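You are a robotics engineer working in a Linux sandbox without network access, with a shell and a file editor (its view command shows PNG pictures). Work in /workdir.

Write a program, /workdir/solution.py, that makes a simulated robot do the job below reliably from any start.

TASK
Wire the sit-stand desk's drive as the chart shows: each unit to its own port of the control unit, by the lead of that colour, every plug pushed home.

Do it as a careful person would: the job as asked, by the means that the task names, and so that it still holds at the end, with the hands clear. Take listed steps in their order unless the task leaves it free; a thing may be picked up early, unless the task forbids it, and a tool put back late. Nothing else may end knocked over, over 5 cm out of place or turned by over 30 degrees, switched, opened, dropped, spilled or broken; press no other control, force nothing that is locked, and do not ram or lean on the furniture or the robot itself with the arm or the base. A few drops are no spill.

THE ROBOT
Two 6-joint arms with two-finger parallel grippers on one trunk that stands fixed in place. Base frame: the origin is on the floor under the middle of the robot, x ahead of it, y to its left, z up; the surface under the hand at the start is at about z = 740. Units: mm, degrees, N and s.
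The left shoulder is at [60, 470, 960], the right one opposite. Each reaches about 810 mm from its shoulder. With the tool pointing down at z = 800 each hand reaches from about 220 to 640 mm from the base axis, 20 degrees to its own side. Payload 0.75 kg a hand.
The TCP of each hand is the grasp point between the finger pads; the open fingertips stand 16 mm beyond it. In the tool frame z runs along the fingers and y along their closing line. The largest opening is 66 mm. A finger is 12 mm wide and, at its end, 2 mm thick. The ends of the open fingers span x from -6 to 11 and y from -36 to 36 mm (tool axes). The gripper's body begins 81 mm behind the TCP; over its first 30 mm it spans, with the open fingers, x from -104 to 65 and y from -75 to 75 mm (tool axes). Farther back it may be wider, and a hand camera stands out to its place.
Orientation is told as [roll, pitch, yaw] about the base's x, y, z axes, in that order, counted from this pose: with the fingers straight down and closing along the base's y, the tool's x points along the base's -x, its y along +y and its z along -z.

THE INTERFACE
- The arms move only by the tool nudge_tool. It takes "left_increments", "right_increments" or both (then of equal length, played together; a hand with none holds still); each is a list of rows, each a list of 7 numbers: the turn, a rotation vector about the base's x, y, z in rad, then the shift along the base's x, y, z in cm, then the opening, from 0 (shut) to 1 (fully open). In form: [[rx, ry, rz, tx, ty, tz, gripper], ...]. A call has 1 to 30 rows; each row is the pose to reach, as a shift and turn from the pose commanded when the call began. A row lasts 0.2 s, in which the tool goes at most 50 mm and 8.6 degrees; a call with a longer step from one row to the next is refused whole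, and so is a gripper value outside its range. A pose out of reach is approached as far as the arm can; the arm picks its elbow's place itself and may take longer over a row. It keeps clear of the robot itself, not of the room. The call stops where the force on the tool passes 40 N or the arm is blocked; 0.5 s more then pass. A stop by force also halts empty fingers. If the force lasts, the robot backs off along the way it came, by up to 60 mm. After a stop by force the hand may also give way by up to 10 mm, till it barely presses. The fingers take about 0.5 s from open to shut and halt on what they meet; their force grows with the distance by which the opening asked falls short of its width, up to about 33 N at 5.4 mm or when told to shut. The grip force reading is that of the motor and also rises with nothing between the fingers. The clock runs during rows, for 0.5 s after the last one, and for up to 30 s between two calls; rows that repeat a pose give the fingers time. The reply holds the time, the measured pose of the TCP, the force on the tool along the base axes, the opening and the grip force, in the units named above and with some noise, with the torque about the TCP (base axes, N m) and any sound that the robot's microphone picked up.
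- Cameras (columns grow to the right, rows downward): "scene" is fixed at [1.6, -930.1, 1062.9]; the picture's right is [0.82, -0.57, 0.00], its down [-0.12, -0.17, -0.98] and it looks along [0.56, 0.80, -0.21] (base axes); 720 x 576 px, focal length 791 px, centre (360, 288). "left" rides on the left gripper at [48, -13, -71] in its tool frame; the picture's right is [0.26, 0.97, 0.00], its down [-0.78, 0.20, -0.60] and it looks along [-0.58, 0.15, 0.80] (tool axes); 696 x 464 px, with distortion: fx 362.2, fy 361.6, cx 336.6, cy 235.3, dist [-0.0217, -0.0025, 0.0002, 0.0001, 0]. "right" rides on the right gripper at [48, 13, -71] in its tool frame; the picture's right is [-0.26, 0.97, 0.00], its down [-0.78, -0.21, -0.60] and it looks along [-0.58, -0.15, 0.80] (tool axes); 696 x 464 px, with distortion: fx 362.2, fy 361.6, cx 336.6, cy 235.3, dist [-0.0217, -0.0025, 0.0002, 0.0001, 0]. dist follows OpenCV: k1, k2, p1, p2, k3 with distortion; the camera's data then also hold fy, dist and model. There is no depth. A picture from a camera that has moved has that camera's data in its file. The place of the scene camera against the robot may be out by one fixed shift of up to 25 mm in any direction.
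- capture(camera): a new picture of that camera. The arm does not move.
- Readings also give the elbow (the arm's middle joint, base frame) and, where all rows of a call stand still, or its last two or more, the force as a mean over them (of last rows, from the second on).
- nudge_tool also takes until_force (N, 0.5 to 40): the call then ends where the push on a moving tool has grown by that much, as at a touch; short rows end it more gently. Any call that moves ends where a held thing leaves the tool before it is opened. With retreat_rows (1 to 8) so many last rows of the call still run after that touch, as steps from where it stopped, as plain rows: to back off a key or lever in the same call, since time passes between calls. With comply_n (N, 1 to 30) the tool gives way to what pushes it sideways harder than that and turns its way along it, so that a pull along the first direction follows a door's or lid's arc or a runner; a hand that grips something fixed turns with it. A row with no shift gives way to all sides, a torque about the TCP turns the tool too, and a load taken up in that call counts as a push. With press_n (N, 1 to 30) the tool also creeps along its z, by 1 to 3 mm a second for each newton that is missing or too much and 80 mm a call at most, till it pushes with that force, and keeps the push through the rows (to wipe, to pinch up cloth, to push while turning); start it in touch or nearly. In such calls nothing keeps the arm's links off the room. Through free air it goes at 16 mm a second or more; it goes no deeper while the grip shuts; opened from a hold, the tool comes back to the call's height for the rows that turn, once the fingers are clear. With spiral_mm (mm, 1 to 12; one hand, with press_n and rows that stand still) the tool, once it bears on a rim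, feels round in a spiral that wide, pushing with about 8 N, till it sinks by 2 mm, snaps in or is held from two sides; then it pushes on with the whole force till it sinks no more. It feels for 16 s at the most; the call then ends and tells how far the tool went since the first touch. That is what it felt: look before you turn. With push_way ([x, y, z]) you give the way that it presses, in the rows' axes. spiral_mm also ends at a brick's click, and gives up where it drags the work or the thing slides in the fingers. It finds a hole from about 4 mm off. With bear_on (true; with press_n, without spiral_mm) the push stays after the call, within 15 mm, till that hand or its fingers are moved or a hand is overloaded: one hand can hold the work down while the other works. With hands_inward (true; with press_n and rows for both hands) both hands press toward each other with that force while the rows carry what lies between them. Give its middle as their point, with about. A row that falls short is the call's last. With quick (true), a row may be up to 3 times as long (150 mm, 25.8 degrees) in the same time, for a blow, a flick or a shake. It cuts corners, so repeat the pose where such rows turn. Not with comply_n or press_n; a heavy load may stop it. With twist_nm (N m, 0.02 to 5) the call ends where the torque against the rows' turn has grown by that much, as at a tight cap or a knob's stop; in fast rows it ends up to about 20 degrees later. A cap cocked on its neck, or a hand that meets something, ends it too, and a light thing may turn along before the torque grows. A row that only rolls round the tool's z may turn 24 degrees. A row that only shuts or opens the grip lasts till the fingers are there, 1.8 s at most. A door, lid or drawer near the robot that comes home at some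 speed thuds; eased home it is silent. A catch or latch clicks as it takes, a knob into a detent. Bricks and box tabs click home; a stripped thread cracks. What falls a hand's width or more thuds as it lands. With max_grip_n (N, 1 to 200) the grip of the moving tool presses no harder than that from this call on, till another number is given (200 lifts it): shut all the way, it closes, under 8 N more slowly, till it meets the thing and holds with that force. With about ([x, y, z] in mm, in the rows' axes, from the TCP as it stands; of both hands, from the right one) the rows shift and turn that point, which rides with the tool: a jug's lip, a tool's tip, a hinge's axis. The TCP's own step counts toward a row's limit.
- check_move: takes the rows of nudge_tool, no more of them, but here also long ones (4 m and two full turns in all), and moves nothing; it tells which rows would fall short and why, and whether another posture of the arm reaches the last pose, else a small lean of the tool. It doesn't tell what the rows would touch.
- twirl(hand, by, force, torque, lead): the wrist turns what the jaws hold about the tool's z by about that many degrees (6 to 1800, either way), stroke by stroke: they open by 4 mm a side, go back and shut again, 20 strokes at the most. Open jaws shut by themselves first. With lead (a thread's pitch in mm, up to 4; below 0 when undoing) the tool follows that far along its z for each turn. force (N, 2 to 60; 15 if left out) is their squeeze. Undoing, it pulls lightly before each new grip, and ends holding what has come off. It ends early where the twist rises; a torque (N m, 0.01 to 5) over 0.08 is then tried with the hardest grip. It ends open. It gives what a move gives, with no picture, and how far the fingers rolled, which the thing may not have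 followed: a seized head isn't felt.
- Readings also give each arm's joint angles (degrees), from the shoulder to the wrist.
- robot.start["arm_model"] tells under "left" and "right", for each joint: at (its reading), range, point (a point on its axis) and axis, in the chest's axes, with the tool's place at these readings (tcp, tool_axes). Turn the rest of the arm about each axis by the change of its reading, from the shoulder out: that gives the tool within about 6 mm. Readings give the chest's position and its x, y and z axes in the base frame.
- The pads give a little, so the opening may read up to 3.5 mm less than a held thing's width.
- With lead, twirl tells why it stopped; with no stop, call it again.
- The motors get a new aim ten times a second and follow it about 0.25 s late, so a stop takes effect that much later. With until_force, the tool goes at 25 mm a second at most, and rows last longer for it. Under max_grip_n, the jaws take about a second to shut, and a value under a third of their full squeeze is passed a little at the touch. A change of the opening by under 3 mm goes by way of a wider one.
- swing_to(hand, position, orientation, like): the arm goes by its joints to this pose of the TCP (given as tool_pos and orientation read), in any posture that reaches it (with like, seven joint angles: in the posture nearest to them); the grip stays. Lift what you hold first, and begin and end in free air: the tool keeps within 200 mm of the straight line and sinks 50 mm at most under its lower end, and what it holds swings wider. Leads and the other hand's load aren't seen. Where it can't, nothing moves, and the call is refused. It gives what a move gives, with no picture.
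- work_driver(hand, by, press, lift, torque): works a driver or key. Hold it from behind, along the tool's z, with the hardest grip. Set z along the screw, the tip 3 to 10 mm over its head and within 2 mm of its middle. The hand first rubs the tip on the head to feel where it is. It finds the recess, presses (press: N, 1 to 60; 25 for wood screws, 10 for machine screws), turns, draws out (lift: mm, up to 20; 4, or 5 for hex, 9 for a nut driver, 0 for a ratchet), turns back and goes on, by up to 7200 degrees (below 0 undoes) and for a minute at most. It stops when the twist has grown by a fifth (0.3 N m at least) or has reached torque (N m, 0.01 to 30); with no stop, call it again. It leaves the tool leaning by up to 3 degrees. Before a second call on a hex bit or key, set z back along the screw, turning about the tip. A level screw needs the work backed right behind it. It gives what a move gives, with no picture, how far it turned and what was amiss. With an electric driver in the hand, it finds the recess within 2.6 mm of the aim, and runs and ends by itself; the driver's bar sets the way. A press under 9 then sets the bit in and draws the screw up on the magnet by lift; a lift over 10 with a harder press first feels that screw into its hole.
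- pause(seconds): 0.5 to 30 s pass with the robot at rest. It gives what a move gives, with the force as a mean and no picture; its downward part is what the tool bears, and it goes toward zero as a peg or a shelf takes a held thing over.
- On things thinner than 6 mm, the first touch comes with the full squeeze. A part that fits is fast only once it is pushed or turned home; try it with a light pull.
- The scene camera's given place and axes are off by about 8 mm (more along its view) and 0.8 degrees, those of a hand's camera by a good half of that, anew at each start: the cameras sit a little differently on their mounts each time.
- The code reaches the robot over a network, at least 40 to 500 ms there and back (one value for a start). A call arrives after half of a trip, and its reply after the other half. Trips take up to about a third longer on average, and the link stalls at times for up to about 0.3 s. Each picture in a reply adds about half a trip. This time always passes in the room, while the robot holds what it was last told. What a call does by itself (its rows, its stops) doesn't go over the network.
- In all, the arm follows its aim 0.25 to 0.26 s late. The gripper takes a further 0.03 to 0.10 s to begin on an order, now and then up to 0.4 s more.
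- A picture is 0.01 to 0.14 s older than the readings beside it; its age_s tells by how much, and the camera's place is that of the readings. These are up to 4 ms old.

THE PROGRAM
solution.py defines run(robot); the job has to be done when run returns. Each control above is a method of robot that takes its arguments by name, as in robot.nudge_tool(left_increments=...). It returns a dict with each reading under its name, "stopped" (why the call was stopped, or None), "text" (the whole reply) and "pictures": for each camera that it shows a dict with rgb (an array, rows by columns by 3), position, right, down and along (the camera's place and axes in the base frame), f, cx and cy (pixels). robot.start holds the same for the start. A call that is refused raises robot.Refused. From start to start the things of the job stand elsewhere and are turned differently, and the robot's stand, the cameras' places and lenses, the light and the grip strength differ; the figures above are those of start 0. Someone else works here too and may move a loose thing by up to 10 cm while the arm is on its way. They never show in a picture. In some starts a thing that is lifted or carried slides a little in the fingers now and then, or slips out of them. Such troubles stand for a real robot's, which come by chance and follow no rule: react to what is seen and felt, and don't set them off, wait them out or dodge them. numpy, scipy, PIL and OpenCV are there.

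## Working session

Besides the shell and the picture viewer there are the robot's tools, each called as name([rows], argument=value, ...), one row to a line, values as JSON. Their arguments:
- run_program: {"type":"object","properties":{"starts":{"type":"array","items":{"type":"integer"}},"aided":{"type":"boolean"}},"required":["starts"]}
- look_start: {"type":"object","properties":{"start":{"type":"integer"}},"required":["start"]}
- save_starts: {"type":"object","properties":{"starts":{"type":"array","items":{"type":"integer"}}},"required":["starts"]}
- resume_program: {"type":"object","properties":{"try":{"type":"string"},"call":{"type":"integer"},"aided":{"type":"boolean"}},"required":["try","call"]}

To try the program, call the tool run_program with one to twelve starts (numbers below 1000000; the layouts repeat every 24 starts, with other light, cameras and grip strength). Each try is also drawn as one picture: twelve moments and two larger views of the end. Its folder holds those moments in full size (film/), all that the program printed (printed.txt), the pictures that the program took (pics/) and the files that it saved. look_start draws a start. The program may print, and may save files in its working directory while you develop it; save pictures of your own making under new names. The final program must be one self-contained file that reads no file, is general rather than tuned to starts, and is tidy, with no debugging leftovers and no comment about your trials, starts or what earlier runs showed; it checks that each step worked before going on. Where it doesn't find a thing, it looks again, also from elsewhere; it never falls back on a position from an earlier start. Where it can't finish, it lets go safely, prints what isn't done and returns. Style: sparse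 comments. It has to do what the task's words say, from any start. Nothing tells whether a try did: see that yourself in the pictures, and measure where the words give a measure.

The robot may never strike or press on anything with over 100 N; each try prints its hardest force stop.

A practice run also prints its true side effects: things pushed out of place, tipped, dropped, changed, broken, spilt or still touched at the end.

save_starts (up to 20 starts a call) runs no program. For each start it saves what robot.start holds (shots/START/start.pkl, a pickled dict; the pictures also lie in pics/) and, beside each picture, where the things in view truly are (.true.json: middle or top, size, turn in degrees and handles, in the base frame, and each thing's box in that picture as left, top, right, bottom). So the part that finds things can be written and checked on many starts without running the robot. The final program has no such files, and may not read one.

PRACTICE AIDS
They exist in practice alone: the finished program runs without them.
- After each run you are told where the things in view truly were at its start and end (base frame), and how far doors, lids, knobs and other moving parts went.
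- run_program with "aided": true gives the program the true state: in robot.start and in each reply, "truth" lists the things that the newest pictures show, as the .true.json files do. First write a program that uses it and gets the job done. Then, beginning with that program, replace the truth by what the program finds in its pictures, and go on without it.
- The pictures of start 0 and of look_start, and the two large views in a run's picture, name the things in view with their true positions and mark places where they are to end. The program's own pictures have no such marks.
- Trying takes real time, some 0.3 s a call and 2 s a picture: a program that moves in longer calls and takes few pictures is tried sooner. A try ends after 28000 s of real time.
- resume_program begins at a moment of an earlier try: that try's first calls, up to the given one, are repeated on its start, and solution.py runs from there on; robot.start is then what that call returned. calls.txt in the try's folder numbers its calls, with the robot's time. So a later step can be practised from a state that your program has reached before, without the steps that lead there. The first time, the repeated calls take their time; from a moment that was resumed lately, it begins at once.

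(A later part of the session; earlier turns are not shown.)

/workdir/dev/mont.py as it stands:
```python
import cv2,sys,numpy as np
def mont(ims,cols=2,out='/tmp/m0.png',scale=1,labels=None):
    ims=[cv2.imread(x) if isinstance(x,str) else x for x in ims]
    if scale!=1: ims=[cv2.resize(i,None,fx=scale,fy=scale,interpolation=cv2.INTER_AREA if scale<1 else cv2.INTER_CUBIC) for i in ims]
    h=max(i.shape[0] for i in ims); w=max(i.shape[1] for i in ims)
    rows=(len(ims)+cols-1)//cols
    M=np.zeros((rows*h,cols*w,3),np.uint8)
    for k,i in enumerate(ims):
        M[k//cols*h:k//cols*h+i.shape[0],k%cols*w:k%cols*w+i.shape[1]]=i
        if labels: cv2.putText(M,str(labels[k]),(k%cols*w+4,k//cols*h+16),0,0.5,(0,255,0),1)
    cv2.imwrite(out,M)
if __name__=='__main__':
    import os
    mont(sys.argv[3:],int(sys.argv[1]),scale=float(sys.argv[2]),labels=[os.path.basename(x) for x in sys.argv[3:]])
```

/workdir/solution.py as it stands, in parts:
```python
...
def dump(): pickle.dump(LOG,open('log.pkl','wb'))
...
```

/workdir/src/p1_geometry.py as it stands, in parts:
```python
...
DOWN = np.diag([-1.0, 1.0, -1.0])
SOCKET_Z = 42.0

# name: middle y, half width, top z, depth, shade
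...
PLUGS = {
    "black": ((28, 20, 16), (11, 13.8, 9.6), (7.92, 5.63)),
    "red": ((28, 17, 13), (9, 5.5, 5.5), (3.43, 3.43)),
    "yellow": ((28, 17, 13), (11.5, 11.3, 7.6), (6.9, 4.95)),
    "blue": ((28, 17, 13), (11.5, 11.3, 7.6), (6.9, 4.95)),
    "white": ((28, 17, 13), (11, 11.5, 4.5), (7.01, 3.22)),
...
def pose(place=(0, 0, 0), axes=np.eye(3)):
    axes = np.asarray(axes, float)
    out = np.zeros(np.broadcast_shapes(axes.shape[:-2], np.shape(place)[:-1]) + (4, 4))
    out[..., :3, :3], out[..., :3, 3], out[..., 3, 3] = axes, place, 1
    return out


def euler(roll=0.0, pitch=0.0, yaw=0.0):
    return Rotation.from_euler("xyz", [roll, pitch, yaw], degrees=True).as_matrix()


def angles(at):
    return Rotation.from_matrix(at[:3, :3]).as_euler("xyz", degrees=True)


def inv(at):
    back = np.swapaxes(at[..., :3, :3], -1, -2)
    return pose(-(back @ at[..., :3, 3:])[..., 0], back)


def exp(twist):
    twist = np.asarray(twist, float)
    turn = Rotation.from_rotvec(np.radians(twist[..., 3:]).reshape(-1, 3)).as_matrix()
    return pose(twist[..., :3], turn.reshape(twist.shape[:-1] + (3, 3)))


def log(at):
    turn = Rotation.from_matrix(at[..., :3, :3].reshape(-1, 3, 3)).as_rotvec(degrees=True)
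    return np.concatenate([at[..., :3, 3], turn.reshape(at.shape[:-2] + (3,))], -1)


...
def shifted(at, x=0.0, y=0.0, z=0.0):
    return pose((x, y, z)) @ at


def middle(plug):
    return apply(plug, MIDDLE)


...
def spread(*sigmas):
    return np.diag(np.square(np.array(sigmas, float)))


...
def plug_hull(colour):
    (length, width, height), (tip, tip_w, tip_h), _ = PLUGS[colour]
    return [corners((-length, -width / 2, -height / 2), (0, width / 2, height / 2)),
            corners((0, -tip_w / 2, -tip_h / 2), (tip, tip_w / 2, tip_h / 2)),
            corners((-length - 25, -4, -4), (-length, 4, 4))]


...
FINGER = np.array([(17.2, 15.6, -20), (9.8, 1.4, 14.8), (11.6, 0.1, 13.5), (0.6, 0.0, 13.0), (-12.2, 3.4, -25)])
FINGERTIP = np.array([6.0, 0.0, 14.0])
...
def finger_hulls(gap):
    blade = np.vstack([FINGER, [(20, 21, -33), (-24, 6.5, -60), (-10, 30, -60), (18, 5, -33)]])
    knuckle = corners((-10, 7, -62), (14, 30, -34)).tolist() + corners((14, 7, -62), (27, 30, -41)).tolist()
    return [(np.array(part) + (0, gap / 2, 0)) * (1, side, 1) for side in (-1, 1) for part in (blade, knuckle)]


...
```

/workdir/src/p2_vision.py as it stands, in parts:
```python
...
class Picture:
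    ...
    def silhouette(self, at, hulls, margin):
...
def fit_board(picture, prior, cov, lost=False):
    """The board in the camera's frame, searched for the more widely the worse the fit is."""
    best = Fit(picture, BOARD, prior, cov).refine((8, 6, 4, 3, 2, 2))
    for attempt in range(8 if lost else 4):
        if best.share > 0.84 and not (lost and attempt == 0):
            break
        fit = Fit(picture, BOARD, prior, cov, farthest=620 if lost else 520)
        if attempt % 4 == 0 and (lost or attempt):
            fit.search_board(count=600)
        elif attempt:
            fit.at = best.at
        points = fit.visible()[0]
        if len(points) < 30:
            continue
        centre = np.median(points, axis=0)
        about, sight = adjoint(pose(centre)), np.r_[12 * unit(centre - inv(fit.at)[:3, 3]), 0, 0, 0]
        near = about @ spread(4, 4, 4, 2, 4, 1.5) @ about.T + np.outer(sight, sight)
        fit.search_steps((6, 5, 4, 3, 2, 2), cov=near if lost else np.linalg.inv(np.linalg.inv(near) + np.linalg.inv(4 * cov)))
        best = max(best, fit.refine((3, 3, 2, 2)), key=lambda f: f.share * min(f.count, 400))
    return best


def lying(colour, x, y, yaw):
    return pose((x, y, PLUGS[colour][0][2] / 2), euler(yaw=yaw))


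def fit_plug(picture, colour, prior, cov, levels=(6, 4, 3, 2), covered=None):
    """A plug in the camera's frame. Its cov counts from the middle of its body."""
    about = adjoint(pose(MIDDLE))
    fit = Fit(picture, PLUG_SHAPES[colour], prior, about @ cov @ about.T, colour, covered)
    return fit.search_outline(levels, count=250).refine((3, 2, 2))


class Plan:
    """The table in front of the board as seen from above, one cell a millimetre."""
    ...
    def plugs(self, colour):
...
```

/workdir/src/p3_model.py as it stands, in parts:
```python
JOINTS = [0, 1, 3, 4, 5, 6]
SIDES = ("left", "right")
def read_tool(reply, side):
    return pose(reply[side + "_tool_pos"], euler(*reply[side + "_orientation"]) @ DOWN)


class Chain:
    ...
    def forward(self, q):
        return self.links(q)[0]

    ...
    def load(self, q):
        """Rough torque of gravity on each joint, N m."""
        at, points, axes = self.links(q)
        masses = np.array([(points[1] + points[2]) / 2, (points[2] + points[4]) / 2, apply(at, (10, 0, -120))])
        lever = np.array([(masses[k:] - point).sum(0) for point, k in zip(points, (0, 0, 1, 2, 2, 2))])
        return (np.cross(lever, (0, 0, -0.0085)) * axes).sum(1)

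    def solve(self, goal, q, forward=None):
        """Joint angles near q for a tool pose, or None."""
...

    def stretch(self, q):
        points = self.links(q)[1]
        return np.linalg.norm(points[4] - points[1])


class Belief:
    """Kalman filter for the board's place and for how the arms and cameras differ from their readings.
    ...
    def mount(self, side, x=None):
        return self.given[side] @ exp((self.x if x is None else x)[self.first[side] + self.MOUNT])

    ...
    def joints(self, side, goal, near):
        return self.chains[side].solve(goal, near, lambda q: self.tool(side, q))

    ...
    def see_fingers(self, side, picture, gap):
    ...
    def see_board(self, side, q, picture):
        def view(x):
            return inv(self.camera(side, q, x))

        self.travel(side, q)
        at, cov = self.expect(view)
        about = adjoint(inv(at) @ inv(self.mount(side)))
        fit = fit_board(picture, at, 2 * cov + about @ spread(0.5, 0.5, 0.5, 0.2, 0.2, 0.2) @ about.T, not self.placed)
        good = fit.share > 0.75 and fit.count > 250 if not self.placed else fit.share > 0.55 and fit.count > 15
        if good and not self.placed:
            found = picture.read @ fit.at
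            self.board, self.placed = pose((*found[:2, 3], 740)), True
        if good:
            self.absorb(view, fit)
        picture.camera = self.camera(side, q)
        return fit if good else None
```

```bash
cd /workdir; python3 - <<'E'
s=open('src/p1_geometry.py').read()
s=s.replace("SOCKET_Z = 42.0\n","SOCKET_Z, TABLE_Z = 42.0, -1.2\n")
s=s.replace('''def middle(plug):''','''def blend(a, b, share):
    turn = Rotation.from_matrix(b[:3, :3] @ a[:3, :3].T).as_rotvec()
    return pose(a[:3, 3] + share * (b[:3, 3] - a[:3, 3]), Rotation.from_rotvec(share * turn).as_matrix() @ a[:3, :3])


def apart(a, b):
    twist = log(inv(a) @ b)
    return np.linalg.norm(twist[:3]), np.linalg.norm(twist[3:])


def middle(plug):''')
open('src/p1_geometry.py','w').write(s)
s=open('src/p2_vision.py').read()
s=s.replace("return pose((x, y, PLUGS[colour][0][2] / 2), euler(yaw=yaw))","return pose((x, y, TABLE_Z + PLUGS[colour][0][2] / 2), euler(yaw=yaw))")
s=s.replace("if best.share > 0.84 and not (lost and attempt == 0):","if best.share > (0.84 if lost else 0.72) and not (lost and attempt == 0):")
s=s.replace("for attempt in range(8 if lost else 4):","for attempt in range(8 if lost else 2):")
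s=s.replace("if attempt % 4 == 0 and (lost or attempt):","if lost and attempt % 4 == 0:")
open('src/p2_vision.py','w').write(s)
s=open('src/p3_model.py').read()
s=s.replace('''    def stretch(self, q):''','''    def sharpen(self, at, q):
        """Joint readings are coarse; the tool's pose tells them more finely."""
        weight, fine = np.diag([44, 44, 44, 200, 200, 200]), q
        for _ in range(3):
            slope = self.slope(fine)
            pull = slope.T @ weight @ log(inv(self.forward(fine)) @ at) + 10 * (q - fine)
            fine = fine + np.linalg.solve(slope.T @ weight @ slope + 10 * np.eye(6), pull)
        return fine

    def stretch(self, q):''')
s=s.replace("pose((*found[:2, 3], 740))","pose((*found[:2, 3], 741))")
open('src/p3_model.py','w').write(s)
E
cat > src/p4_arm.py <<'E'


class Setback(Exception):
    """A step didn't work and may be tried again."""


class Arm:
    """Moves one arm by true poses on the board, making up for sag and friction in its joints."""

    DRAG = np.array([0.24, 0.9, 0.5, 0.17, 0.3, 0.2])

    def __init__(self, robot, belief, side):
        self.robot, self.belief, self.side, self.chain = robot, belief, side, belief.chains[side]
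        self.sign = 1 if side == "left" else -1
        self.take(robot.start)
        self.aim, self.opening = read_tool(robot.start, side), 66.0
        # For each joint: by how much the command must lead it at rest (sag) and to move it (drag).
        self.lead = np.c_[np.zeros(6), self.DRAG]
        self.doubt = np.array([spread(1.0, 0.35 * drag) for drag in self.DRAG])
        self.finger_views = 0

    def take(self, reply):
        self.reply, self.gap = reply, reply[self.side + "_finger_gap"]
        self.q = self.chain.sharpen(read_tool(reply, self.side), np.array(reply[self.side + "_joint angles"])[JOINTS])

    @property
    def tool(self):
        return self.belief.tool(self.side, self.q)

    def send(self, commands, openings, **options):
        """Plays joint commands; tells whether they ran to their end."""
        poses, last = [], self.aim
        for command, opening in zip(commands, openings):
            goal = self.chain.forward(command)
            distance, angle = apart(last, goal)
            parts = int(max(distance / 48, angle / 8.3)) + 1
            poses += [(blend(last, goal, (k + 1) / parts), opening) for k in range(parts)]
            last = goal
        for first in range(0, len(poses), 30):
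            rows = [[*Rotation.from_matrix(at[:3, :3] @ self.aim[:3, :3].T).as_rotvec(),
                     *(at[:3, 3] - self.aim[:3, 3]) / 10, opening / 66] for at, opening in poses[first:first + 30]]
            self.take(self.robot.nudge_tool(**{self.side + "_increments": np.array(rows).tolist()}, **options))
            self.aim, self.opening = poses[first:first + 30][-1]
            if self.reply["stopped"] or "out of reach" in self.reply["text"]:
                self.aim = read_tool(self.reply, self.side)
                self.doubt[:, 0, 0] += 1.0
                return False
        return True

    def route(self, goals, pace):
        path, at = [self.q], self.tool
        for n, goal in enumerate(goals):
            distance, angle = apart(at, goal)
            steps = int(max(distance / pace, angle / 6)) + 1
            shares = list(np.arange(1, steps + 1) / steps)
            if n == len(goals) - 1 and distance > 4:
                shares.insert(-1, 1 - 0.25 / steps)
            for share in shares:
                q = self.belief.joints(self.side, blend(at, goal, share), path[-1])
                if q is None or self.chain.stretch(q) > 603 or (np.abs(q[3:]) > (172, 120, 172)).any():
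                    raise Setback("out of reach")
                path.append(q)
            at = goal
        return np.array(path)

    def move(self, *goals, opening=None, pace=35, free=True):
        """Straight lines through the goals. At the end the command eases, so that no joint creeps on."""
        path = self.route(goals, pace)
        way, run, commands = np.zeros(6), np.zeros(6), []
        for before, q in zip(path, path[1:]):
            step = q - before
            turned = (np.abs(step) > 0.02 / len(path)) & (np.sign(step) != way)
            way, run = np.where(turned, np.sign(step), way), np.where(turned, 0, run) + np.abs(step)
            commands.append(q + self.lead[:, 0] + way * self.lead[:, 1])
        commands += [commands[-1]] * 2 + [path[-1] + self.lead[:, 0]]
        self.doubt[:, 0, 0] += (0.006 * np.abs(path[-1] - path[0]).sum() + 0.015) ** 2
        self.doubt[:, 1, 1] += ((0.001 * np.abs(path[-1] - path[0]).sum() + 0.01) * self.DRAG) ** 2
        if not self.send(commands, [self.opening if opening is None else opening] * len(commands)):
            raise Setback(self.reply["stopped"] or "out of reach")
        if free:
            self.learn(path, way, run, commands[-2:])

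    def learn(self, path, way, run, ends):
        direct = run > np.abs(np.diff(path, axis=0)).sum(0) - 0.05
        for k, moved in enumerate(self.q - path[0]):
            if not direct[k]:
                side, extra, noise = way[k] * (run[k] > 0.8), 0.0, 0.1
            elif abs(moved) > 0.05:
                side, extra, noise = np.sign(moved), 0.0, 0.04
            else:
                side, extra, noise = way[k] * (run[k] > 0.08), 0.06, 0.04
            if side:
                slope = np.array([1.0, side])
                lead = side * (max(side * end[k] for end in ends) + extra) - self.q[k]
                gain = self.doubt[k] @ slope / (slope @ self.doubt[k] @ slope + noise ** 2)
                self.lead[k] += gain * (lead - slope @ self.lead[k])
                self.doubt[k] -= np.outer(gain, slope @ self.doubt[k])
        self.lead[:, 1] = np.clip(self.lead[:, 1], 0.2 * self.DRAG, 3 * self.DRAG)

    def settle(self, goal, within, tries=4, **how):
        for _ in range(tries):
            self.move(goal, **how)
            distance, angle = apart(self.tool, goal)
            if distance < within and angle < max(0.5, within):
                break

    def grip(self, opening):
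        hold = self.chain.solve(self.aim, self.q)
        self.send([hold] * 3, [opening] * 3)

    def look(self, held=None):
        """A picture with the camera's true place; held is a (colour, pose in the tool) to leave out."""
        picture = Picture(self.robot.capture(camera=self.side)["pictures"][self.side])
        self.q = self.chain.sharpen(picture.read @ inv(self.belief.given[self.side]), self.q)
        return self.study(picture, held)

    def study(self, picture, held=None):
        if self.gap > 60 and self.finger_views < 3:
            self.finger_views += self.belief.see_fingers(self.side, picture, self.gap)
        tool = inv(self.belief.mount(self.side))
        picture.covered = picture.silhouette(tool, finger_hulls(self.gap), 4)
        if held:
            picture.covered |= picture.silhouette(tool @ held[1], plug_hull(held[0]), 5)
        picture.board = self.belief.see_board(self.side, self.q, picture)
        return picture
E
cat > src/p5_job.py <<'E'


def grip_on(colour, lean):
    """The tool in the frame of a plug that it holds, its fingers leaning forward."""
    axes = euler(pitch=-lean) @ DOWN
    lowest = min((axes @ (point - FINGERTIP))[2] for point in FINGER[1:4])
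    return pose(np.array([-16, 0, 1.2 - PLUGS[colour][0][2] / 2 - lowest]) - axes @ FINGERTIP, axes)


class Job:
    def __init__(self, robot):
        self.robot, self.belief = robot, Belief(robot.start)
        self.arms = {side: Arm(robot, self.belief, side) for side in SIDES}
        self.loose = []
        for side, arm in self.arms.items():
            arm.study(Picture(robot.start["pictures"][side]))

    def from_base(self, place, pitch=0.0):
        return inv(self.belief.base()) @ pose(place, euler(pitch=pitch) @ DOWN)

    def park(self, arm):
        goal = self.from_base((340, 400 * arm.sign, 1000))
        arm.move(shifted(arm.tool, z=max(0, 150 - arm.tool[2, 3])), goal, pace=45)

    def note(self, picture, colours=PLUGS):
        plan = Plan(picture)
        for colour in colours:
            for at, fit, rating in plan.plugs(colour):
                if fit.share > 0.55 and rating > 1.4:
                    known = [p for p in self.loose if p[0] == colour and np.linalg.norm(middle(p[1]) - middle(at)) < 15]
                    if not known:
                        self.loose.append([colour, at])

    def survey(self):
        base = self.belief.base()[:3, 3]
        back = max(-215, 270 - base[0])
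        for arm, other in (self.arms.values(), list(self.arms.values())[::-1]):
            self.park(other)
            for y in np.arange(85, 500, 170) * arm.sign:
                arm.move(pose((back, y, 235), euler(pitch=np.degrees((back + 215) / 300)) @ DOWN), pace=45)
                self.note(arm.look())

    def ease(self, arm, goal):
        """How comfortably the arm takes that pose; below 0 it can't."""
        x, y = (self.belief.base() @ goal)[:2, 3] - arm.chain.points[0, :2]
        bearing = -np.degrees(np.arctan2(y, x))
        q = self.belief.joints(arm.side, goal, np.array([bearing, 30, 90, 0, 55, bearing]))
        if q is None or abs(q[3]) > 100:
            return -1
        return min((598 - arm.chain.stretch(q)) / 25, (q[4] - 4) / 16, (165 - abs(q[5])) / 20, 1)

    def choose(self, colour, plug, socket):
        options = []
        for arm in self.arms.values():
            for lean in (8, 12, 15, 20, 25, 30, 35, 40):
                grip = grip_on(colour, lean)
                ease = min(self.ease(arm, at @ grip) for at in (plug, shifted(socket, 8)))
                if ease > 0:
                    options.append((ease - abs(lean - 15) / 25, arm.side, lean))
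        if not options:
            raise Setback("out of reach")
        _, side, lean = max(options)
        return self.arms[side], lean

    def follow(self, picture, colour, plug, reach):
        fit = fit_plug(picture, colour, inv(picture.camera) @ plug, spread(reach, reach, 1, 3, 3, 2 * reach), (9, 6, 4, 3, 2))
        if fit.share < 0.5:
            raise Setback("plug not where it was")
        return picture.camera @ fit.at

    def pick(self, arm, colour, plug, lean):
        width, grip = PLUGS[colour][0][1], grip_on(colour, lean)

        def over(height):
            return shifted(lying(colour, *plug[:2, 3], angles(plug)[2]) @ grip, z=height)

        arm.move(shifted(arm.tool, z=max(0, 130 - arm.tool[2, 3])), over(110), over(70), opening=66)
        plug = self.follow(arm.look(), colour, plug, 3)
        arm.settle(over(18), 1.5, opening=width + 12)
        plug = self.follow(arm.look(), colour, plug, 1.5)
        arm.move(over(9), pace=5)
        arm.move(over(4), pace=5)
        arm.move(over(0), pace=5)
        held = inv(arm.tool) @ plug
        arm.grip(0)
        print("gap", arm.gap, "held", log(grip @ held))
        if not width - 3 < arm.gap < width + 0.5:
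            raise Setback("missed the plug")
        held = inv(grip) @ exp(log(grip @ held) * (1, 0, 1, 0, 1, 0))
        arm.move(shifted(arm.tool, z=35), pace=12)
        return self.check(arm, colour, held)

    def check(self, arm, colour, held):
        picture = arm.look((colour, held))
        tool = inv(self.belief.mount(arm.side))
        near = picture.silhouette(tool, finger_hulls(arm.gap)[2 * (arm.sign < 0):][:2], 1)
        fit = fit_plug(picture, colour, tool @ held, spread(2, 0.6, 2, 1.2, 4, 1.2), covered=near)
        print("check", round(fit.share, 2), log(inv(tool @ held) @ fit.at), np.sqrt(np.diag(np.linalg.inv(fit.info + np.linalg.inv(fit.cov)))))
        if fit.share < 0.4:
            raise Setback("lost sight of the plug")
        return inv(tool) @ fit.at

    def insert(self, arm, colour, held, socket):
        tip = PLUGS[colour][1][0]

        def at(x, z=0.0):
            return shifted(socket, x, z=z) @ inv(held)

        def miss():
            return log(inv(socket) @ arm.tool @ held)

        arm.move(shifted(arm.tool, z=20), at(-tip - 50, 15), at(-tip - 40), pace=25)
        arm.settle(at(-tip - 30), 1.0, 2)
        held = self.check(arm, colour, held)
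        for x in (-18, -12, -8):
            arm.move(at(-tip + x), pace=4)
            print(x, miss())
        held = self.check(arm, colour, held)
        for x in (-5, -2):
            arm.move(at(-tip + x), pace=4)
            print(x, miss())
        for x in (-tip + 3, -tip + 7, 0, 4, 8):
            arm.move(at(x), pace=2, free=False)
            print(x, miss(), arm.reply[arm.side + "_contact_force"], arm.reply["text"].split("chest axes")[1].split("\n")[1:])
            if x in (-tip + 7, 8):
                self.check(arm, colour, held)
            if miss()[0] < x - 9:
                break
        arm.move(arm.tool, free=False)
        arm.grip(PLUGS[colour][0][1] + 8)
        arm.move(shifted(arm.tool, -10, z=50), pace=12)
        arm.grip(66)
        picture = arm.look()
        fit = fit_plug(picture, colour, inv(picture.camera) @ socket, spread(3, 1, 1, 2, 2, 2))
        print("seat", fit.share, log(inv(socket) @ picture.camera @ fit.at))

    def connect(self, colour, y, outer):
        sign = np.sign(y)
        ends = sorted((p for p in self.loose if p[0] == colour), key=lambda p: -sign * p[1][1, 3])
        end = ends[0 if outer else 1]
        socket = pose((0, y, SOCKET_Z))
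        arm, lean = self.choose(colour, end[1], socket)
        print("====", colour, y, arm.side, lean)
        other = self.arms["right" if arm.side == "left" else "left"]
        if abs((self.belief.base() @ other.tool)[1, 3]) < 380 or other.tool[2, 3] < 200:
            self.park(other)
        self.insert(arm, colour, self.pick(arm, colour, end[1], lean), socket)


def run(robot):
    job = Job(robot)
    job.survey()
    for colour, at in job.loose:
        print(colour, at[:3, 3], angles(at))
    for colour, y, outer in (("black", 60, False), ("red", 100, False), ("yellow", 190, True), ("white", -20, False), ("blue", -280, True)):
        try:
            job.connect(colour, y, outer)
        except Setback as trouble:
            print("trouble", trouble)
            for arm in job.arms.values():
                arm.grip(40)
E
cat > dev/debug_tail.py <<'E'


import pickle as _pickle
import traceback as _traceback
np.set_printoptions(suppress=True, precision=2, linewidth=200)
_LOG, _MOVES = [], []


class _Recorder:
    def __init__(self, robot):
        self.robot, self.Refused, self.start = robot, robot.Refused, robot.start
        _LOG.append(("start", {}, self.slim(robot.start)))

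    def slim(self, reply):
        out = dict(reply)
        out["pictures"] = {k: {a: b for a, b in v.items() if a != "rgb"} for k, v in reply.get("pictures", {}).items()}
        return out

    def __getattr__(self, name):
        def call(**kw):
            reply = getattr(self.robot, name)(**kw)
            _LOG.append((name, kw, self.slim(reply)))
            if name == "capture":
                print("   [pic %d]" % sum(l[0] == "capture" for l in _LOG), "call", len(_LOG) - 1, kw["camera"])
            else:
                extra = [t for t in reply["text"].split("chest axes")[1].split("\n")[1:] if not t.startswith("stops so")]
                if extra:
                    print("   !!", len(_LOG) - 1, reply["clock"], extra)
            return reply
        return call


_learn, _run = Arm.learn, run


def _logged_learn(self, path, way, run, ends):
    _MOVES.append(dict(side=self.side, path=path, way=way, run=run, ends=ends, q=self.q, lead=self.lead.copy(), call=len(_LOG) - 1))
    _learn(self, path, way, run, ends)


Arm.learn = _logged_learn


def run(robot):
    try:
        _run(_Recorder(robot))
    except Exception:
        print(_traceback.format_exc())
    finally:
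        _pickle.dump((_LOG, _MOVES), open("log.pkl", "wb"))
E
cat > build.sh <<'E'
#!/bin/sh
cd /workdir
cat src/p*.py > solution.py
[ "$1" = final ] || cat dev/debug_tail.py >> solution.py
python3 -m py_compile solution.py && wc -l solution.py
E
chmod +x build.sh; ./build.sh
```

```text
1086 solution.py
```

run_program(starts=[2])

```text
start 2: the program ran to its end; ended at 267 s after 154 calls; force stops 0; side effects: none; picture: runs/006_start2/film.png
truly, at the start (base frame, mm): motor lead middle [293.0, 188.0, 742.0]; motor lead plug middle [390.0, 400.0, 748.0], turned -81.0 degrees; motor lead plug middle [449.0, 14.0, 748.0], turned -81.0 degrees; red lead middle [354.0, 227.0, 743.0]; red lead plug middle [454.0, 368.0, 746.0], turned -87.0 degrees; red lead plug middle [457.0, 89.0, 746.0], turned -92.0 degrees; yellow lead middle [365.0, 214.0, 743.0]; yellow lead plug middle [423.0, 302.0, 746.0], turned -87.0 degrees; yellow lead plug middle [452.0, 145.0, 746.0], turned -80.0 degrees; motor lead middle [301.0, -197.0, 742.0]; motor lead plug middle [370.0, -421.0, 748.0], turned -106.0 degrees; motor lead plug middle [480.0, -47.0, 748.0], turned -106.0 degrees; blue lead middle [305.0, -221.0, 743.0]; blue lead plug middle [390.0, -371.0, 746.0], turned -96.0 degrees; blue lead plug middle [421.0, -92.0, 746.0], turned -97.0 degrees; white lead middle [358.0, -298.0, 743.0]
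truly, at the end (base frame, mm): motor lead middle [320.0, 200.0, 746.0]; motor lead plug middle [390.0, 400.0, 748.0], turned -81.0 degrees; motor lead plug middle [517.0, 44.0, 780.0], turned -87.0 degrees; red lead middle [387.0, 201.0, 750.0]; red lead plug middle [454.0, 363.0, 746.0], turned -70.0 degrees; red lead plug middle [517.0, 84.0, 781.0], turned -88.0 degrees; yellow lead middle [438.0, 104.0, 756.0]; yellow lead plug middle [518.0, 175.0, 781.0], turned -90.0 degrees; yellow lead plug middle [503.0, 65.0, 746.0], turned -54.0 degrees; motor lead middle [301.0, -197.0, 742.0]; motor lead plug middle [370.0, -421.0, 748.0], turned -106.0 degrees; blue lead middle [309.0, -221.0, 743.0]; blue lead plug middle [392.0, -371.0, 746.0], turned -96.0 degrees; blue lead plug middle [429.0, -91.0, 746.0], turned -94.0 degrees; white lead middle [410.0, -105.0, 750.0]; white lead plug middle [417.0, -236.0, 746.0], turned -128.0 degrees
.55]
   [pic 25] call 92 left
check 0.8 [-0.2   0.04  1.28 -0.08  0.63 -1.4 ] [0.31 0.14 0.28 0.77 0.6  0.33]
   [pic 26] call 96 left
check 0.77 [ 0.03  0.21 -0.13  0.07  0.27  0.5 ] [0.32 0.16 0.29 0.8  0.59 0.37]
-18 [-31.13  -0.94  -1.42   0.07   0.15  -0.02]
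-12 [-23.93   0.22  -1.05   0.02   0.15  -0.21]
-8 [-19.36   0.92  -0.98   0.12   0.24   0.13]
   [pic 27] call 100 left
check 0.76 [ 0.18  0.27 -0.04  0.16 -0.59  0.55] [0.34 0.16 0.31 0.82 0.61 0.36]
-5 [-17.05  -0.53   0.78  -0.15  -0.08   0.05]
-2 [-12.78   0.47   0.84  -0.15   0.01   0.06]
-8.5 [-10.1    0.18  -0.79   0.25   0.14   0.07] [-6.3, 5.7, -1.7] []
-4.5 [-7.17  0.16 -0.89  0.26  0.43 -0.01] [-4.0, 1.9, -0.4] []
   [pic 28] call 105 left
check 0.63 [-0.69  0.32  1.6   1.13 -1.84  0.98] [0.31 0.15 0.31 0.81 0.78 0.37]
0 [-4.17 -0.12 -1.05  0.41  0.5  -0.07] [-12.6, 7.6, 0.8] []
4 [-3.27 -0.16 -1.3   0.4   1.    0.26] [-17.9, 9.4, 2.5] []
8 [-1.92 -0.73 -3.49  0.58  1.6   0.21] [-22.5, 13.0, 3.8] []
   [pic 29] call 109 left
check 0.82 [-0.67  0.4   2.43  0.12 -6.93  1.56] [0.27 0.12 0.32 0.82 0.84 0.34]
   [pic 30] call 114 left
seat 0.688183807439825 [-3.61  0.33 -1.69  3.12  0.54  1.22]
==== white -20 right 20
   [pic 31] call 117 right
   [pic 32] call 122 right
gap 16.1 held [ 0.19 -0.22  1.05  0.56 -0.63 -0.18]
   [pic 33] call 128 right
check 0.44 [ 0.41  0.37 -1.61  0.15  8.82  0.32] [1.31 0.31 0.64 0.95 0.93 0.61]
   [pic 34] call 132 right
check 0.47 [ 1.45 -0.39  0.03 -0.03  6.13 -1.19] [1.17 0.29 0.43 0.95 0.84 0.69]
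-18 [-29.68   2.07   1.08   0.19  -0.16   0.17]
-12 [-23.62  -0.25  -2.89  -0.28   0.19  -0.16]
-8 [-17.52   0.06   0.11   0.13  -0.24   0.13]
   [pic 35] call 136 right
check 0.52 [ 1.3  -0.3  -0.79  0.07  5.14 -0.93] [1.21 0.28 0.32 0.98 0.78 0.77]
-5 [-14.98  -1.54  -3.2   -0.17  -0.12  -0.14]
-2 [-13.97   0.88   0.09   0.15  -0.12  -0.08]
-8 [-8.5  -1.64 -0.67 -0.29  0.41  0.05] [-1.0, -1.7, -0.8] []
-4 [-4.62 -0.89  0.   -0.18  0.4   0.03] [-4.8, -5.7, -0.4] []
   [pic 36] call 141 right
check 0.4 [ 0.26  0.15 -1.17 -0.29  2.77 -0.23] [1.27 0.37 0.28 0.96 0.91 0.89]
trouble lost sight of the plug
==== blue -280 right 12
   [pic 37] call 145 right
   [pic 38] call 147 right
gap 16.3 held [ 0.11 -0.66  0.46 -2.17 -0.7  -0.27]
   !! 152 264.0 ['stopped in row 7 (right hand): the held thing left the tool; the commanded pose is now the measured one']
trouble stopped in row 7 (right hand): the held thing left the tool; the commanded pose is now the measured one
```

```bash
cd /workdir; cat runs/006_start2/printed.txt | head -120; ls runs/006_start2/pics | grep png | tr '\n' ' '
```

```text
   [pic 1] call 3 left
   [pic 2] call 5 left
   [pic 3] call 7 left
   [pic 4] call 10 right
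   [pic 5] call 12 right
   [pic 6] call 14 right
black [-130.67  419.17    7.17] [-1.29  0.15  8.31]
black [-71.55  30.75   6.33] [-0.49  0.36  8.01]
red [-61.73 103.61   4.81] [ 2.26  0.44 -1.29]
yellow [-69.26 163.34   4.84] [ 1.84  0.52 11.18]
red [-66.11 385.27   4.89] [0.14 0.84 3.98]
yellow [-98.8  319.08   5.38] [ 2.31 -1.01  4.5 ]
black [-152.06 -411.14    7.51] [  0.32  -0.54 -16.24]
black [-40.43 -35.     6.33] [  0.46  -0.02 -14.98]
blue [-131.54 -359.3     4.45] [-0.07  2.   -7.58]
blue [-100.31  -78.55    5.24] [ 1.67 -0.66 -6.17]
white [-134.53 -182.11    4.79] [-1.6   0.28 27.25]
white [ -54.84 -332.28    4.79] [-1.32  0.66 27.5 ]
==== black 60 left 25
   [pic 7] call 16 left
   [pic 8] call 21 left
gap 18.9 held [-0.44 -0.92 -0.27  2.82 -0.92 -0.09]
   [pic 9] call 27 left
check 0.69 [-1.06  0.53  0.82 -0.16 -0.02  0.01] [0.35 0.15 0.22 0.7  0.48 0.37]
   [pic 10] call 31 left
check 0.59 [-0.51  0.17  0.36  0.08  0.77 -0.86] [0.44 0.16 0.26 0.73 0.52 0.44]
-18 [-30.02  -0.34  -1.9    0.13   0.14  -0.13]
-12 [-23.29  -1.01  -1.05  -0.29  -0.08  -0.2 ]
-8 [-19.84   1.33   0.43   0.17   0.03   0.12]
   [pic 11] call 35 left
check 0.51 [-0.33 -0.12  0.11 -0.09  1.   -0.35] [0.46 0.18 0.25 0.74 0.66 0.49]
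-5 [-15.31  -1.76   4.1   -0.36  -0.1   -0.21]
-2 [-13.94   0.73  -5.37   0.28   0.04  -0.13]
-8 [-9.61  0.03 -0.4   0.28  0.22  0.12] [-2.2, 0.9, -1.2] []
-4 [-8.23 -0.68 -0.66  0.37  0.42  0.18] [-0.4, -1.3, -0.1] []
   [pic 12] call 40 left
check 0.57 [-1.64 -0.1   0.6  -0.36  3.01  0.83] [0.44 0.19 0.22 0.66 0.46 0.53]
0 [-5.36 -0.79 -0.28  0.27  0.77  0.46] [-5.3, 3.6, 0.2] []
4 [-3.95 -1.01 -1.41  0.47  0.89  0.56] [-11.6, 10.3, 1.7] []
8 [-2.7  -1.4  -3.22  0.72  1.28  0.82] [-6.3, 2.4, 4.6] []
   [pic 13] call 44 left
check 0.45 [ 0.59  0.62  6.42 -0.19 -7.09  2.1 ] [0.43 0.13 0.36 0.69 1.26 0.54]
   [pic 14] call 49 left
seat 0.6223892135282334 [-4.33 -2.57 -1.52 -1.18 -0.27 -0.12]
==== red 100 left 15
   [pic 15] call 51 left
   [pic 16] call 53 left
gap 16.0 held [ 1.14 -1.5   0.35  5.09 -0.58  0.06]
   [pic 17] call 59 left
check 0.78 [-0.76 -0.03  1.08 -0.05  0.39 -1.6 ] [0.35 0.21 0.29 0.81 0.83 0.46]
   [pic 18] call 63 left
check 0.76 [-0.06 -0.04  0.2   0.05 -0.28 -0.1 ] [0.34 0.19 0.29 0.81 0.79 0.42]
-18 [-27.74  -0.68  -1.74   0.07   0.01  -0.08]
-12 [-20.7   -0.61   1.69  -0.3    0.08   0.16]
-8 [-17.19   0.17   0.3   -0.08  -0.     0.23]
   [pic 19] call 67 left
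check 0.78 [ 0.01  0.13  0.07  0.08 -0.19  0.32] [0.36 0.2  0.3  0.83 0.78 0.43]
-5 [-13.4    0.34   1.02   0.01  -0.21   0.08]
-2 [-11.71   0.04  -3.03   0.19   0.2    0.04]
-6 [-6.85  0.27 -1.66  0.01  0.18  0.22] [6.0, -6.3, -1.9] []
-2 [-6.21  0.45 -1.11  0.23  0.61 -0.3 ] [-17.3, 15.3, -3.1] []
   [pic 20] call 72 left
check 0.82 [-0.02  0.19  0.54 -0.03 -1.98  0.72] [0.34 0.19 0.3  0.83 0.78 0.42]
0 [-4.69 -0.4  -1.58  0.32  0.79  0.25] [0.4, -1.9, 0.6] []
4 [-3.26 -0.52 -1.79  0.42  1.1   0.2 ] [-0.6, -1.2, 2.5] []
8 [-2.25 -0.85 -2.69  0.59  1.39  0.36] [-21.6, 17.0, 3.0] []
   [pic 21] call 76 left
check 0.84 [-0.61  0.56  1.77 -0.43 -5.11  2.29] [0.29 0.14 0.29 0.82 0.84 0.36]
   [pic 22] call 81 left
seat 0.7167070217917675 [-3.38  0.02 -1.02  1.7  -0.89  2.93]
==== yellow 190 left 15
   [pic 23] call 83 left
   [pic 24] call 86 left
gap 16.4 held [-0.12  1.49 -1.64  3.08 -1.46  0.55]
   [pic 25] call 92 left
check 0.8 [-0.2   0.04  1.28 -0.08  0.63 -1.4 ] [0.31 0.14 0.28 0.77 0.6  0.33]
   [pic 26] call 96 left
check 0.77 [ 0.03  0.21 -0.13  0.07  0.27  0.5 ] [0.32 0.16 0.29 0.8  0.59 0.37]
-18 [-31.13  -0.94  -1.42   0.07   0.15  -0.02]
-12 [-23.93   0.22  -1.05   0.02   0.15  -0.21]
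-8 [-19.36   0.92  -0.98   0.12   0.24   0.13]
   [pic 27] call 100 left
check 0.76 [ 0.18  0.27 -0.04  0.16 -0.59  0.55] [0.34 0.16 0.31 0.82 0.61 0.36]
-5 [-17.05  -0.53   0.78  -0.15  -0.08   0.05]
-2 [-12.78   0.47   0.84  -0.15   0.01   0.06]
-8.5 [-10.1    0.18  -0.79   0.25   0.14   0.07] [-6.3, 5.7, -1.7] []
-4.5 [-7.17  0.16 -0.89  0.26  0.43 -0.01] [-4.0, 1.9, -0.4] []
   [pic 28] call 105 left
check 0.63 [-0.69  0.32  1.6   1.13 -1.84  0.98] [0.31 0.15 0.31 0.81 0.78 0.37]
0 [-4.17 -0.12 -1.05  0.41  0.5  -0.07] [-12.6, 7.6, 0.8] []
4 [-3.27 -0.16 -1.3   0.4   1.    0.26] [-17.9, 9.4, 2.5] []
8 [-1.92 -0.73 -3.49  0.58  1.6   0.21] [-22.5, 13.0, 3.8] []
   [pic 29] call 109 left
check 0.82 [-0.67  0.4   2.43  0.12 -6.93  1.56] [0.27 0.12 0.32 0.82 0.84 0.34]
   [pic 30] call 114 left
seat 0.688183807439825 [-3.61  0.33 -1.69  3.12  0.54  1.22]
==== white -20 right 20
   [pic 31] call 117 right
   [pic 32] call 122 right
gap 16.1 held [ 0.19 -0.22  1.05  0.56 -0.63 -0.18]
   [pic 33] call 128 right
check 0.44 [ 0.41  0.37 -1.61  0.15  8.82  0.32] [1.31 0.31 0.64 0.95 0.93 0.61]
   [pic 34] call 132 right
check 0.47 [ 1.45 -0.39  0.03 -0.03  6.13 -1.19] [1.17 0.29 0.43 0.95 0.84 0.69]
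-18 [-29.68   2.07   1.08   0.19  -0.16   0.17]
-12 [-23.62  -0.25  -2.89  -0.28   0.19  -0.16]
-8 [-17.52   0.06   0.11   0.13  -0.24   0.13]
   [pic 35] call 136 right
check 0.52 [ 1.3  -0.3  -0.79  0.07  5.14 -0.93] [1.21 0.28 0.32 0.98 0.78 0.77]
-5 [-14.98  -1.54  -3.2   -0.17  -0.12  -0.14]
-2 [-13.97   0.88   0.09   0.15  -0.12  -0.08]
-8 [-8.5  -1.64 -0.67 -0.29  0.41  0.05] [-1.0, -1.7, -0.8] []
-4 [-4.62 -0.89  0.   -0.18  0.4   0.03] [-4.8, -5.7, -0.4] []
   [pic 36] call 141 right
check 0.4 [ 0.26  0.15 -1.17 -0.29  2.77 -0.23] [1.27 0.37 0.28 0.96 0.91 0.89]
trouble lost sight of the plug
==== blue -280 right 12
   [pic 37] call 145 right
   [pic 38] call 147 right
gap 16.3 held [ 0.11 -0.66  0.46 -2.17 -0.7  -0.27]
000_left.png 000_right.png 000_scene.png 004_left.png 007_left.png 009_left.png 013_right.png 016_right.png 018_right.png 021_left.png 027_left.png 034_left.png 040_left.png 045_left.png 051_left.png 057_left.png 063_left.png 066_left.png 068_left.png 075_left.png 080_left.png 085_left.png 091_left.png 096_left.png 102_left.png 105_left.png 108_left.png 115_left.png 120_left.png 125_left.png 130_left.png 135_left.png 141_left.png 145_right.png 150_right.png 157_right.png 162_right.png 166_right.png 172_right.png 176_right.png 179_right.png 
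```

View /workdir/runs/006_start2/film.png

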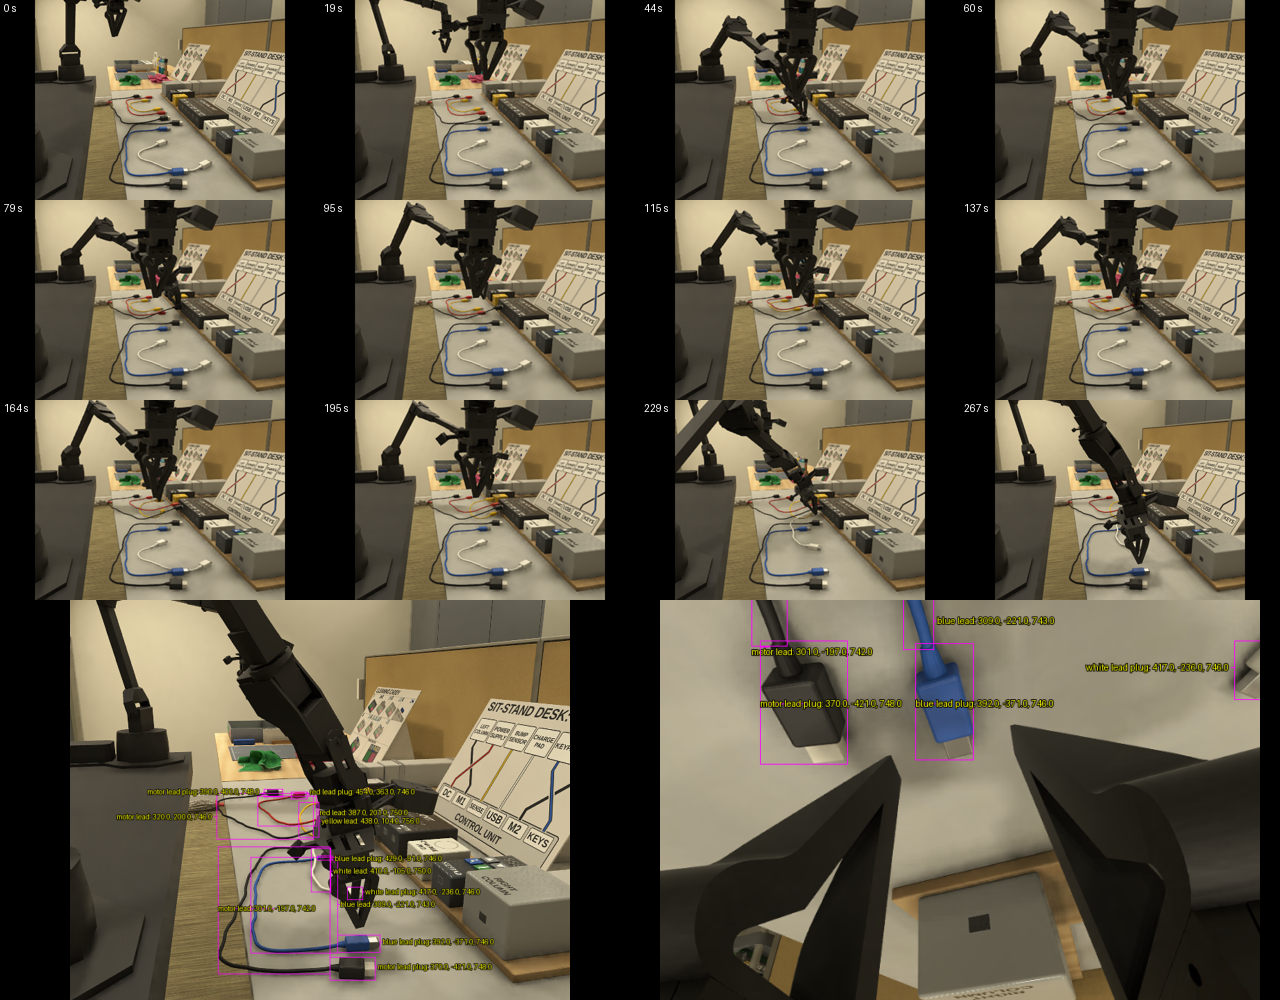

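```bash
cd /workdir; cat > /tmp/r.py <<'E'
exec(open('/workdir/dev/lib.py').read())
LOG,M=pickle.load(open('runs/006_start2/log.pkl','rb'))
for m in M:
    if m['side']!='left' or m['call']>70: continue
    d=m['path'][-1]-m['path'][0]; e=m['ends'][0]-m['q']; err=m['q']-m['path'][-1]
    print('%3d %2d'%(m['call'],len(m['path'])),' | '.join('%6.2f %+d e%5.2f err%5.2f c%5.2f w%4.2f'%(d[k],m['way'][k],e[k],err[k],*m['lead'][k]) for k in (0,1,2,4)))
E
python3 /tmp/r.py
```

```text
  2  5  -3.21 -1 e 0.03 err-0.27 c 0.00 w0.24 |   9.03 +1 e 0.88 err 0.02 c 0.00 w0.90 |   8.49 +1 e-0.48 err 0.98 c 0.00 w0.50 | -18.11 -1 e-0.13 err-0.17 c 0.00 w0.30
  4  6 -15.95 -1 e 0.03 err-0.00 c 0.27 w0.24 | -23.89 -1 e-0.52 err-0.39 c-0.02 w0.90 |  31.90 +1 e 0.51 err-0.99 c-0.95 w0.47 |  -8.57 -1 e-0.65 err 0.53 c 0.17 w0.30
  6  6 -28.71 -1 e 0.08 err-0.05 c 0.27 w0.24 | -14.20 -1 e 0.22 err-0.75 c 0.27 w0.79 |  16.54 +1 e 0.50 err 0.00 c 0.02 w0.48 |  -1.64 -1 e-1.13 err 0.48 c-0.35 w0.30
  8  4   0.75 +1 e 0.52 err 0.04 c 0.32 w0.24 |   3.45 +1 e 0.92 err 0.85 c 0.99 w0.77 |  -7.60 -1 e-0.28 err-0.18 c 0.02 w0.48 |   4.52 +1 e-0.50 err-0.02 c-0.82 w0.30
 15 18  43.56 -1 e-0.17 err 0.24 c 0.29 w0.23 |  62.64 +1 e 1.01 err-0.09 c 0.54 w0.38 | -58.19 +1 e-1.81 err 2.33 c 0.12 w0.40 | -13.86 -1 e 0.73 err-1.85 c-0.81 w0.31
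 17  4  -0.27 -1 e-0.17 err 0.24 c 0.29 w0.23 |   4.86 +1 e 1.64 err-0.63 c 0.63 w0.38 |  -0.95 -1 e-3.57 err 1.01 c-2.18 w0.38 |  -3.09 -1 e 1.57 err-0.85 c 1.02 w0.30
 18  2  -0.24 -1 e-0.18 err-0.05 c-0.00 w0.23 |   0.63 +1 e 1.50 err 0.06 c 1.16 w0.41 |  -1.01 -1 e-3.31 err-0.50 c-3.44 w0.36 |   0.85 +1 e 1.76 err 0.34 c 1.80 w0.29
 19  2   0.05 +1 e 0.07 err 0.19 c 0.03 w0.23 |  -0.06 -1 e 0.66 err 0.05 c 1.12 w0.40 |   0.50 +1 e-2.69 err-0.38 c-3.19 w0.12 |  -0.34 -1 e 1.41 err 0.08 c 1.63 w0.14
 20  2  -0.19 -1 e-0.13 err-0.07 c-0.06 w0.14 |  -0.05 -1 e 0.69 err 0.02 c 1.12 w0.40 |   0.38 +1 e-2.35 err-0.45 c-3.04 w0.23 |  -0.08 -1 e 1.08 err 0.35 c 1.60 w0.16
 22  5  -0.07 -1 e-0.10 err-0.06 c-0.04 w0.13 |   0.90 +1 e 1.46 err 0.07 c 1.12 w0.40 |   0.36 +1 e-2.51 err-0.17 c-2.78 w0.10 |  -1.02 -1 e 1.36 err-0.02 c 1.40 w0.06
 23  3   0.06 +1 e 0.14 err-0.02 c-0.01 w0.12 |   0.48 +1 e 1.59 err-0.11 c 1.08 w0.40 |   0.11 +1 e-2.99 err 0.42 c-2.70 w0.13 |  -0.41 -1 e 1.64 err-0.29 c 1.41 w0.06
 24  2   0.02 +1 e 0.16 err-0.04 c-0.01 w0.12 |   0.55 +1 e 1.56 err-0.02 c 1.13 w0.40 |  -0.49 -1 e-3.12 err 0.13 c-2.89 w0.10 |  -0.04 -1 e 1.49 err-0.00 c 1.54 w0.06
 26  5   0.01 +0 e-0.00 err-0.00 c-0.01 w0.12 |  -3.66 -1 e-0.59 err 1.33 c 1.14 w0.41 |   0.11 -1 e-2.66 err-0.40 c-2.94 w0.12 |   3.16 +1 e 1.55 err 0.06 c 1.54 w0.06
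 28  6  -4.52 -1 e-0.14 err 0.01 c-0.01 w0.12 |  -6.02 +1 e 1.21 err 0.31 c 0.47 w1.05 |   9.55 -1 e-2.63 err-0.44 c-2.94 w0.12 |  -8.92 -1 e 1.25 err 0.19 c 1.50 w0.06
 29  3  -0.84 -1 e-0.00 err-0.13 c-0.01 w0.12 |   0.97 +1 e 1.50 err-0.26 c 0.21 w1.03 |  -2.11 -1 e-2.67 err-0.01 c-2.56 w0.12 |   0.66 +1 e 1.35 err 0.05 c 1.34 w0.06
 30  2   0.13 +1 e 0.13 err 0.07 c 0.08 w0.12 |   0.26 +1 e 1.11 err 0.36 c 0.42 w1.05 |   0.01 +0 e-2.05 err-0.51 c-2.55 w0.12 |  -0.05 -1 e 0.85 err 0.39 c 1.30 w0.06
 32  6  -0.91 -1 e-0.14 err 0.08 c 0.05 w0.10 |   1.34 +1 e 1.09 err 0.19 c 0.24 w1.03 |  -2.53 -1 e-2.31 err-0.02 c-2.23 w0.11 |   0.37 +1 e 1.13 err 0.01 c 1.07 w0.06
 33  4  -0.56 -1 e-0.14 err 0.02 c-0.00 w0.11 |   0.68 +1 e 1.16 err-0.02 c 0.13 w1.02 |  -1.71 -1 e-2.60 err 0.28 c-2.21 w0.11 |   0.60 +1 e 1.70 err-0.57 c 1.07 w0.06
 34  4  -0.34 -1 e-0.15 err 0.02 c-0.02 w0.11 |   0.61 +1 e 1.41 err-0.26 c 0.14 w1.02 |  -1.47 -1 e-2.92 err 0.42 c-2.39 w0.11 |   1.00 +1 e 1.48 err 0.06 c 1.47 w0.07
 36  4   0.02 +1 e 0.09 err-0.01 c-0.03 w0.11 |   0.58 +1 e 1.62 err-0.29 c 0.29 w1.03 |  -0.72 -1 e-2.54 err-0.22 c-2.64 w0.12 |  -0.31 -1 e 1.32 err 0.05 c 1.44 w0.07
 37  4  -0.22 -1 e-0.20 err 0.06 c-0.03 w0.11 |   0.75 +1 e 1.11 err 0.39 c 0.45 w1.05 |  -0.70 -1 e-2.94 err 0.31 c-2.51 w0.12 |   0.28 +1 e 1.90 err-0.42 c 1.41 w0.08
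 47  7   0.78 +1 e 0.22 err-0.18 c-0.07 w0.11 |  -6.00 -1 e-0.65 err-0.11 c 0.26 w1.03 |   1.89 +1 e-2.53 err-0.01 c-2.67 w0.12 |   4.07 +1 e 1.80 err-0.11 c 1.64 w0.06
 50  7  -2.08 -1 e 0.13 err-0.16 c 0.09 w0.12 | -11.48 +1 e 1.32 err 0.02 c 0.34 w1.00 |  22.05 +1 e-1.83 err-0.70 c-2.66 w0.13 |  -6.96 -1 e 1.12 err 0.55 c 1.73 w0.06
 52  4   0.07 +1 e 0.30 err 0.07 c 0.25 w0.12 |   4.89 +1 e 1.22 err 0.10 c 0.33 w1.00 |   2.37 +1 e-1.55 err-0.32 c-2.01 w0.13 |  -7.10 -1 e 0.90 err 0.26 c 1.23 w0.07
 54  4  -0.13 -1 e 0.07 err 0.00 c 0.19 w0.11 |   0.88 +1 e 0.99 err 0.24 c 0.24 w0.99 |   0.23 +1 e-1.59 err 0.02 c-1.71 w0.14 |  -0.93 -1 e 1.20 err-0.28 c 0.98 w0.07
 55  2  -0.01 +0 e 0.19 err-0.00 c 0.19 w0.11 |   0.32 +1 e 1.12 err-0.04 c 0.10 w0.98 |  -0.03 -1 e-1.92 err 0.07 c-1.72 w0.14 |  -0.25 -1 e 1.26 err-0.17 c 1.16 w0.07
 56  3   0.00 +0 e 0.19 err-0.01 c 0.19 w0.11 |   0.50 +1 e 1.22 err-0.12 c 0.12 w0.98 |  -0.08 -1 e-2.22 err 0.36 c-1.72 w0.14 |  -0.25 -1 e 1.16 err 0.01 c 1.24 w0.07
 58  5   0.01 +1 e 0.28 err 0.02 c 0.19 w0.11 |  -3.81 -1 e-0.68 err-0.14 c 0.16 w0.99 |  -0.23 -1 e-2.12 err 0.01 c-1.99 w0.12 |   3.89 +1 e 1.08 err 0.23 c 1.24 w0.07
 60  5  -0.51 -1 e 0.10 err-0.03 c 0.19 w0.11 |   2.90 +1 e 1.28 err-0.10 c 0.25 w0.93 |  -5.71 -1 e-2.40 err 0.28 c-1.99 w0.13 |   3.18 -1 e 1.10 err-0.08 c 1.08 w0.06
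 61  3  -0.76 -1 e-0.04 err 0.13 c 0.20 w0.11 |   1.48 +1 e 1.32 err-0.08 c 0.30 w0.94 |  -3.00 -1 e-2.59 err 0.23 c-2.22 w0.14 |   1.22 +1 e 1.18 err-0.05 c 1.08 w0.06
 62  2  -0.13 -1 e-0.06 err 0.04 c 0.09 w0.11 |   0.08 +1 e 1.20 err 0.12 c 0.36 w0.95 |  -0.23 -1 e-2.29 err-0.25 c-2.40 w0.14 |   0.05 +1 e 1.11 err 0.07 c 1.12 w0.06
 64  5  -1.06 -1 e-0.16 err 0.12 c 0.07 w0.11 |   1.75 +1 e 1.07 err 0.18 c 0.31 w0.94 |  -3.55 -1 e-2.41 err-0.00 c-2.28 w0.14 |   1.74 +1 e 1.25 err-0.11 c 1.08 w0.06
 65  4  -0.56 -1 e-0.07 err-0.06 c-0.02 w0.11 |   0.76 +1 e 1.21 err-0.11 c 0.16 w0.93 |  -1.87 -1 e-2.27 err-0.14 c-2.27 w0.14 |   0.92 +1 e 1.14 err 0.10 c 1.17 w0.06
 66  4  -0.23 -1 e-0.09 err 0.00 c 0.02 w0.11 |   0.77 +1 e 1.27 err-0.09 c 0.24 w0.94 |  -1.15 -1 e-2.44 err 0.12 c-2.18 w0.14 |   0.47 +1 e 1.21 err-0.04 c 1.11 w0.06
 68  2  -0.35 -1 e-0.09 err-0.00 c 0.02 w0.11 |   0.61 +1 e 1.37 err-0.13 c 0.29 w0.95 |  -1.14 -1 e-2.49 err 0.10 c-2.25 w0.14 |   0.50 +1 e 1.27 err-0.08 c 1.13 w0.06
 69  2  -0.21 -1 e-0.14 err 0.05 c 0.02 w0.11 |   0.65 +1 e 0.94 err 0.38 c 0.36 w0.95 |  -1.12 -1 e-2.28 err-0.17 c-2.31 w0.14 |   0.53 +1 e 1.15 err 0.09 c 1.18 w0.06
```

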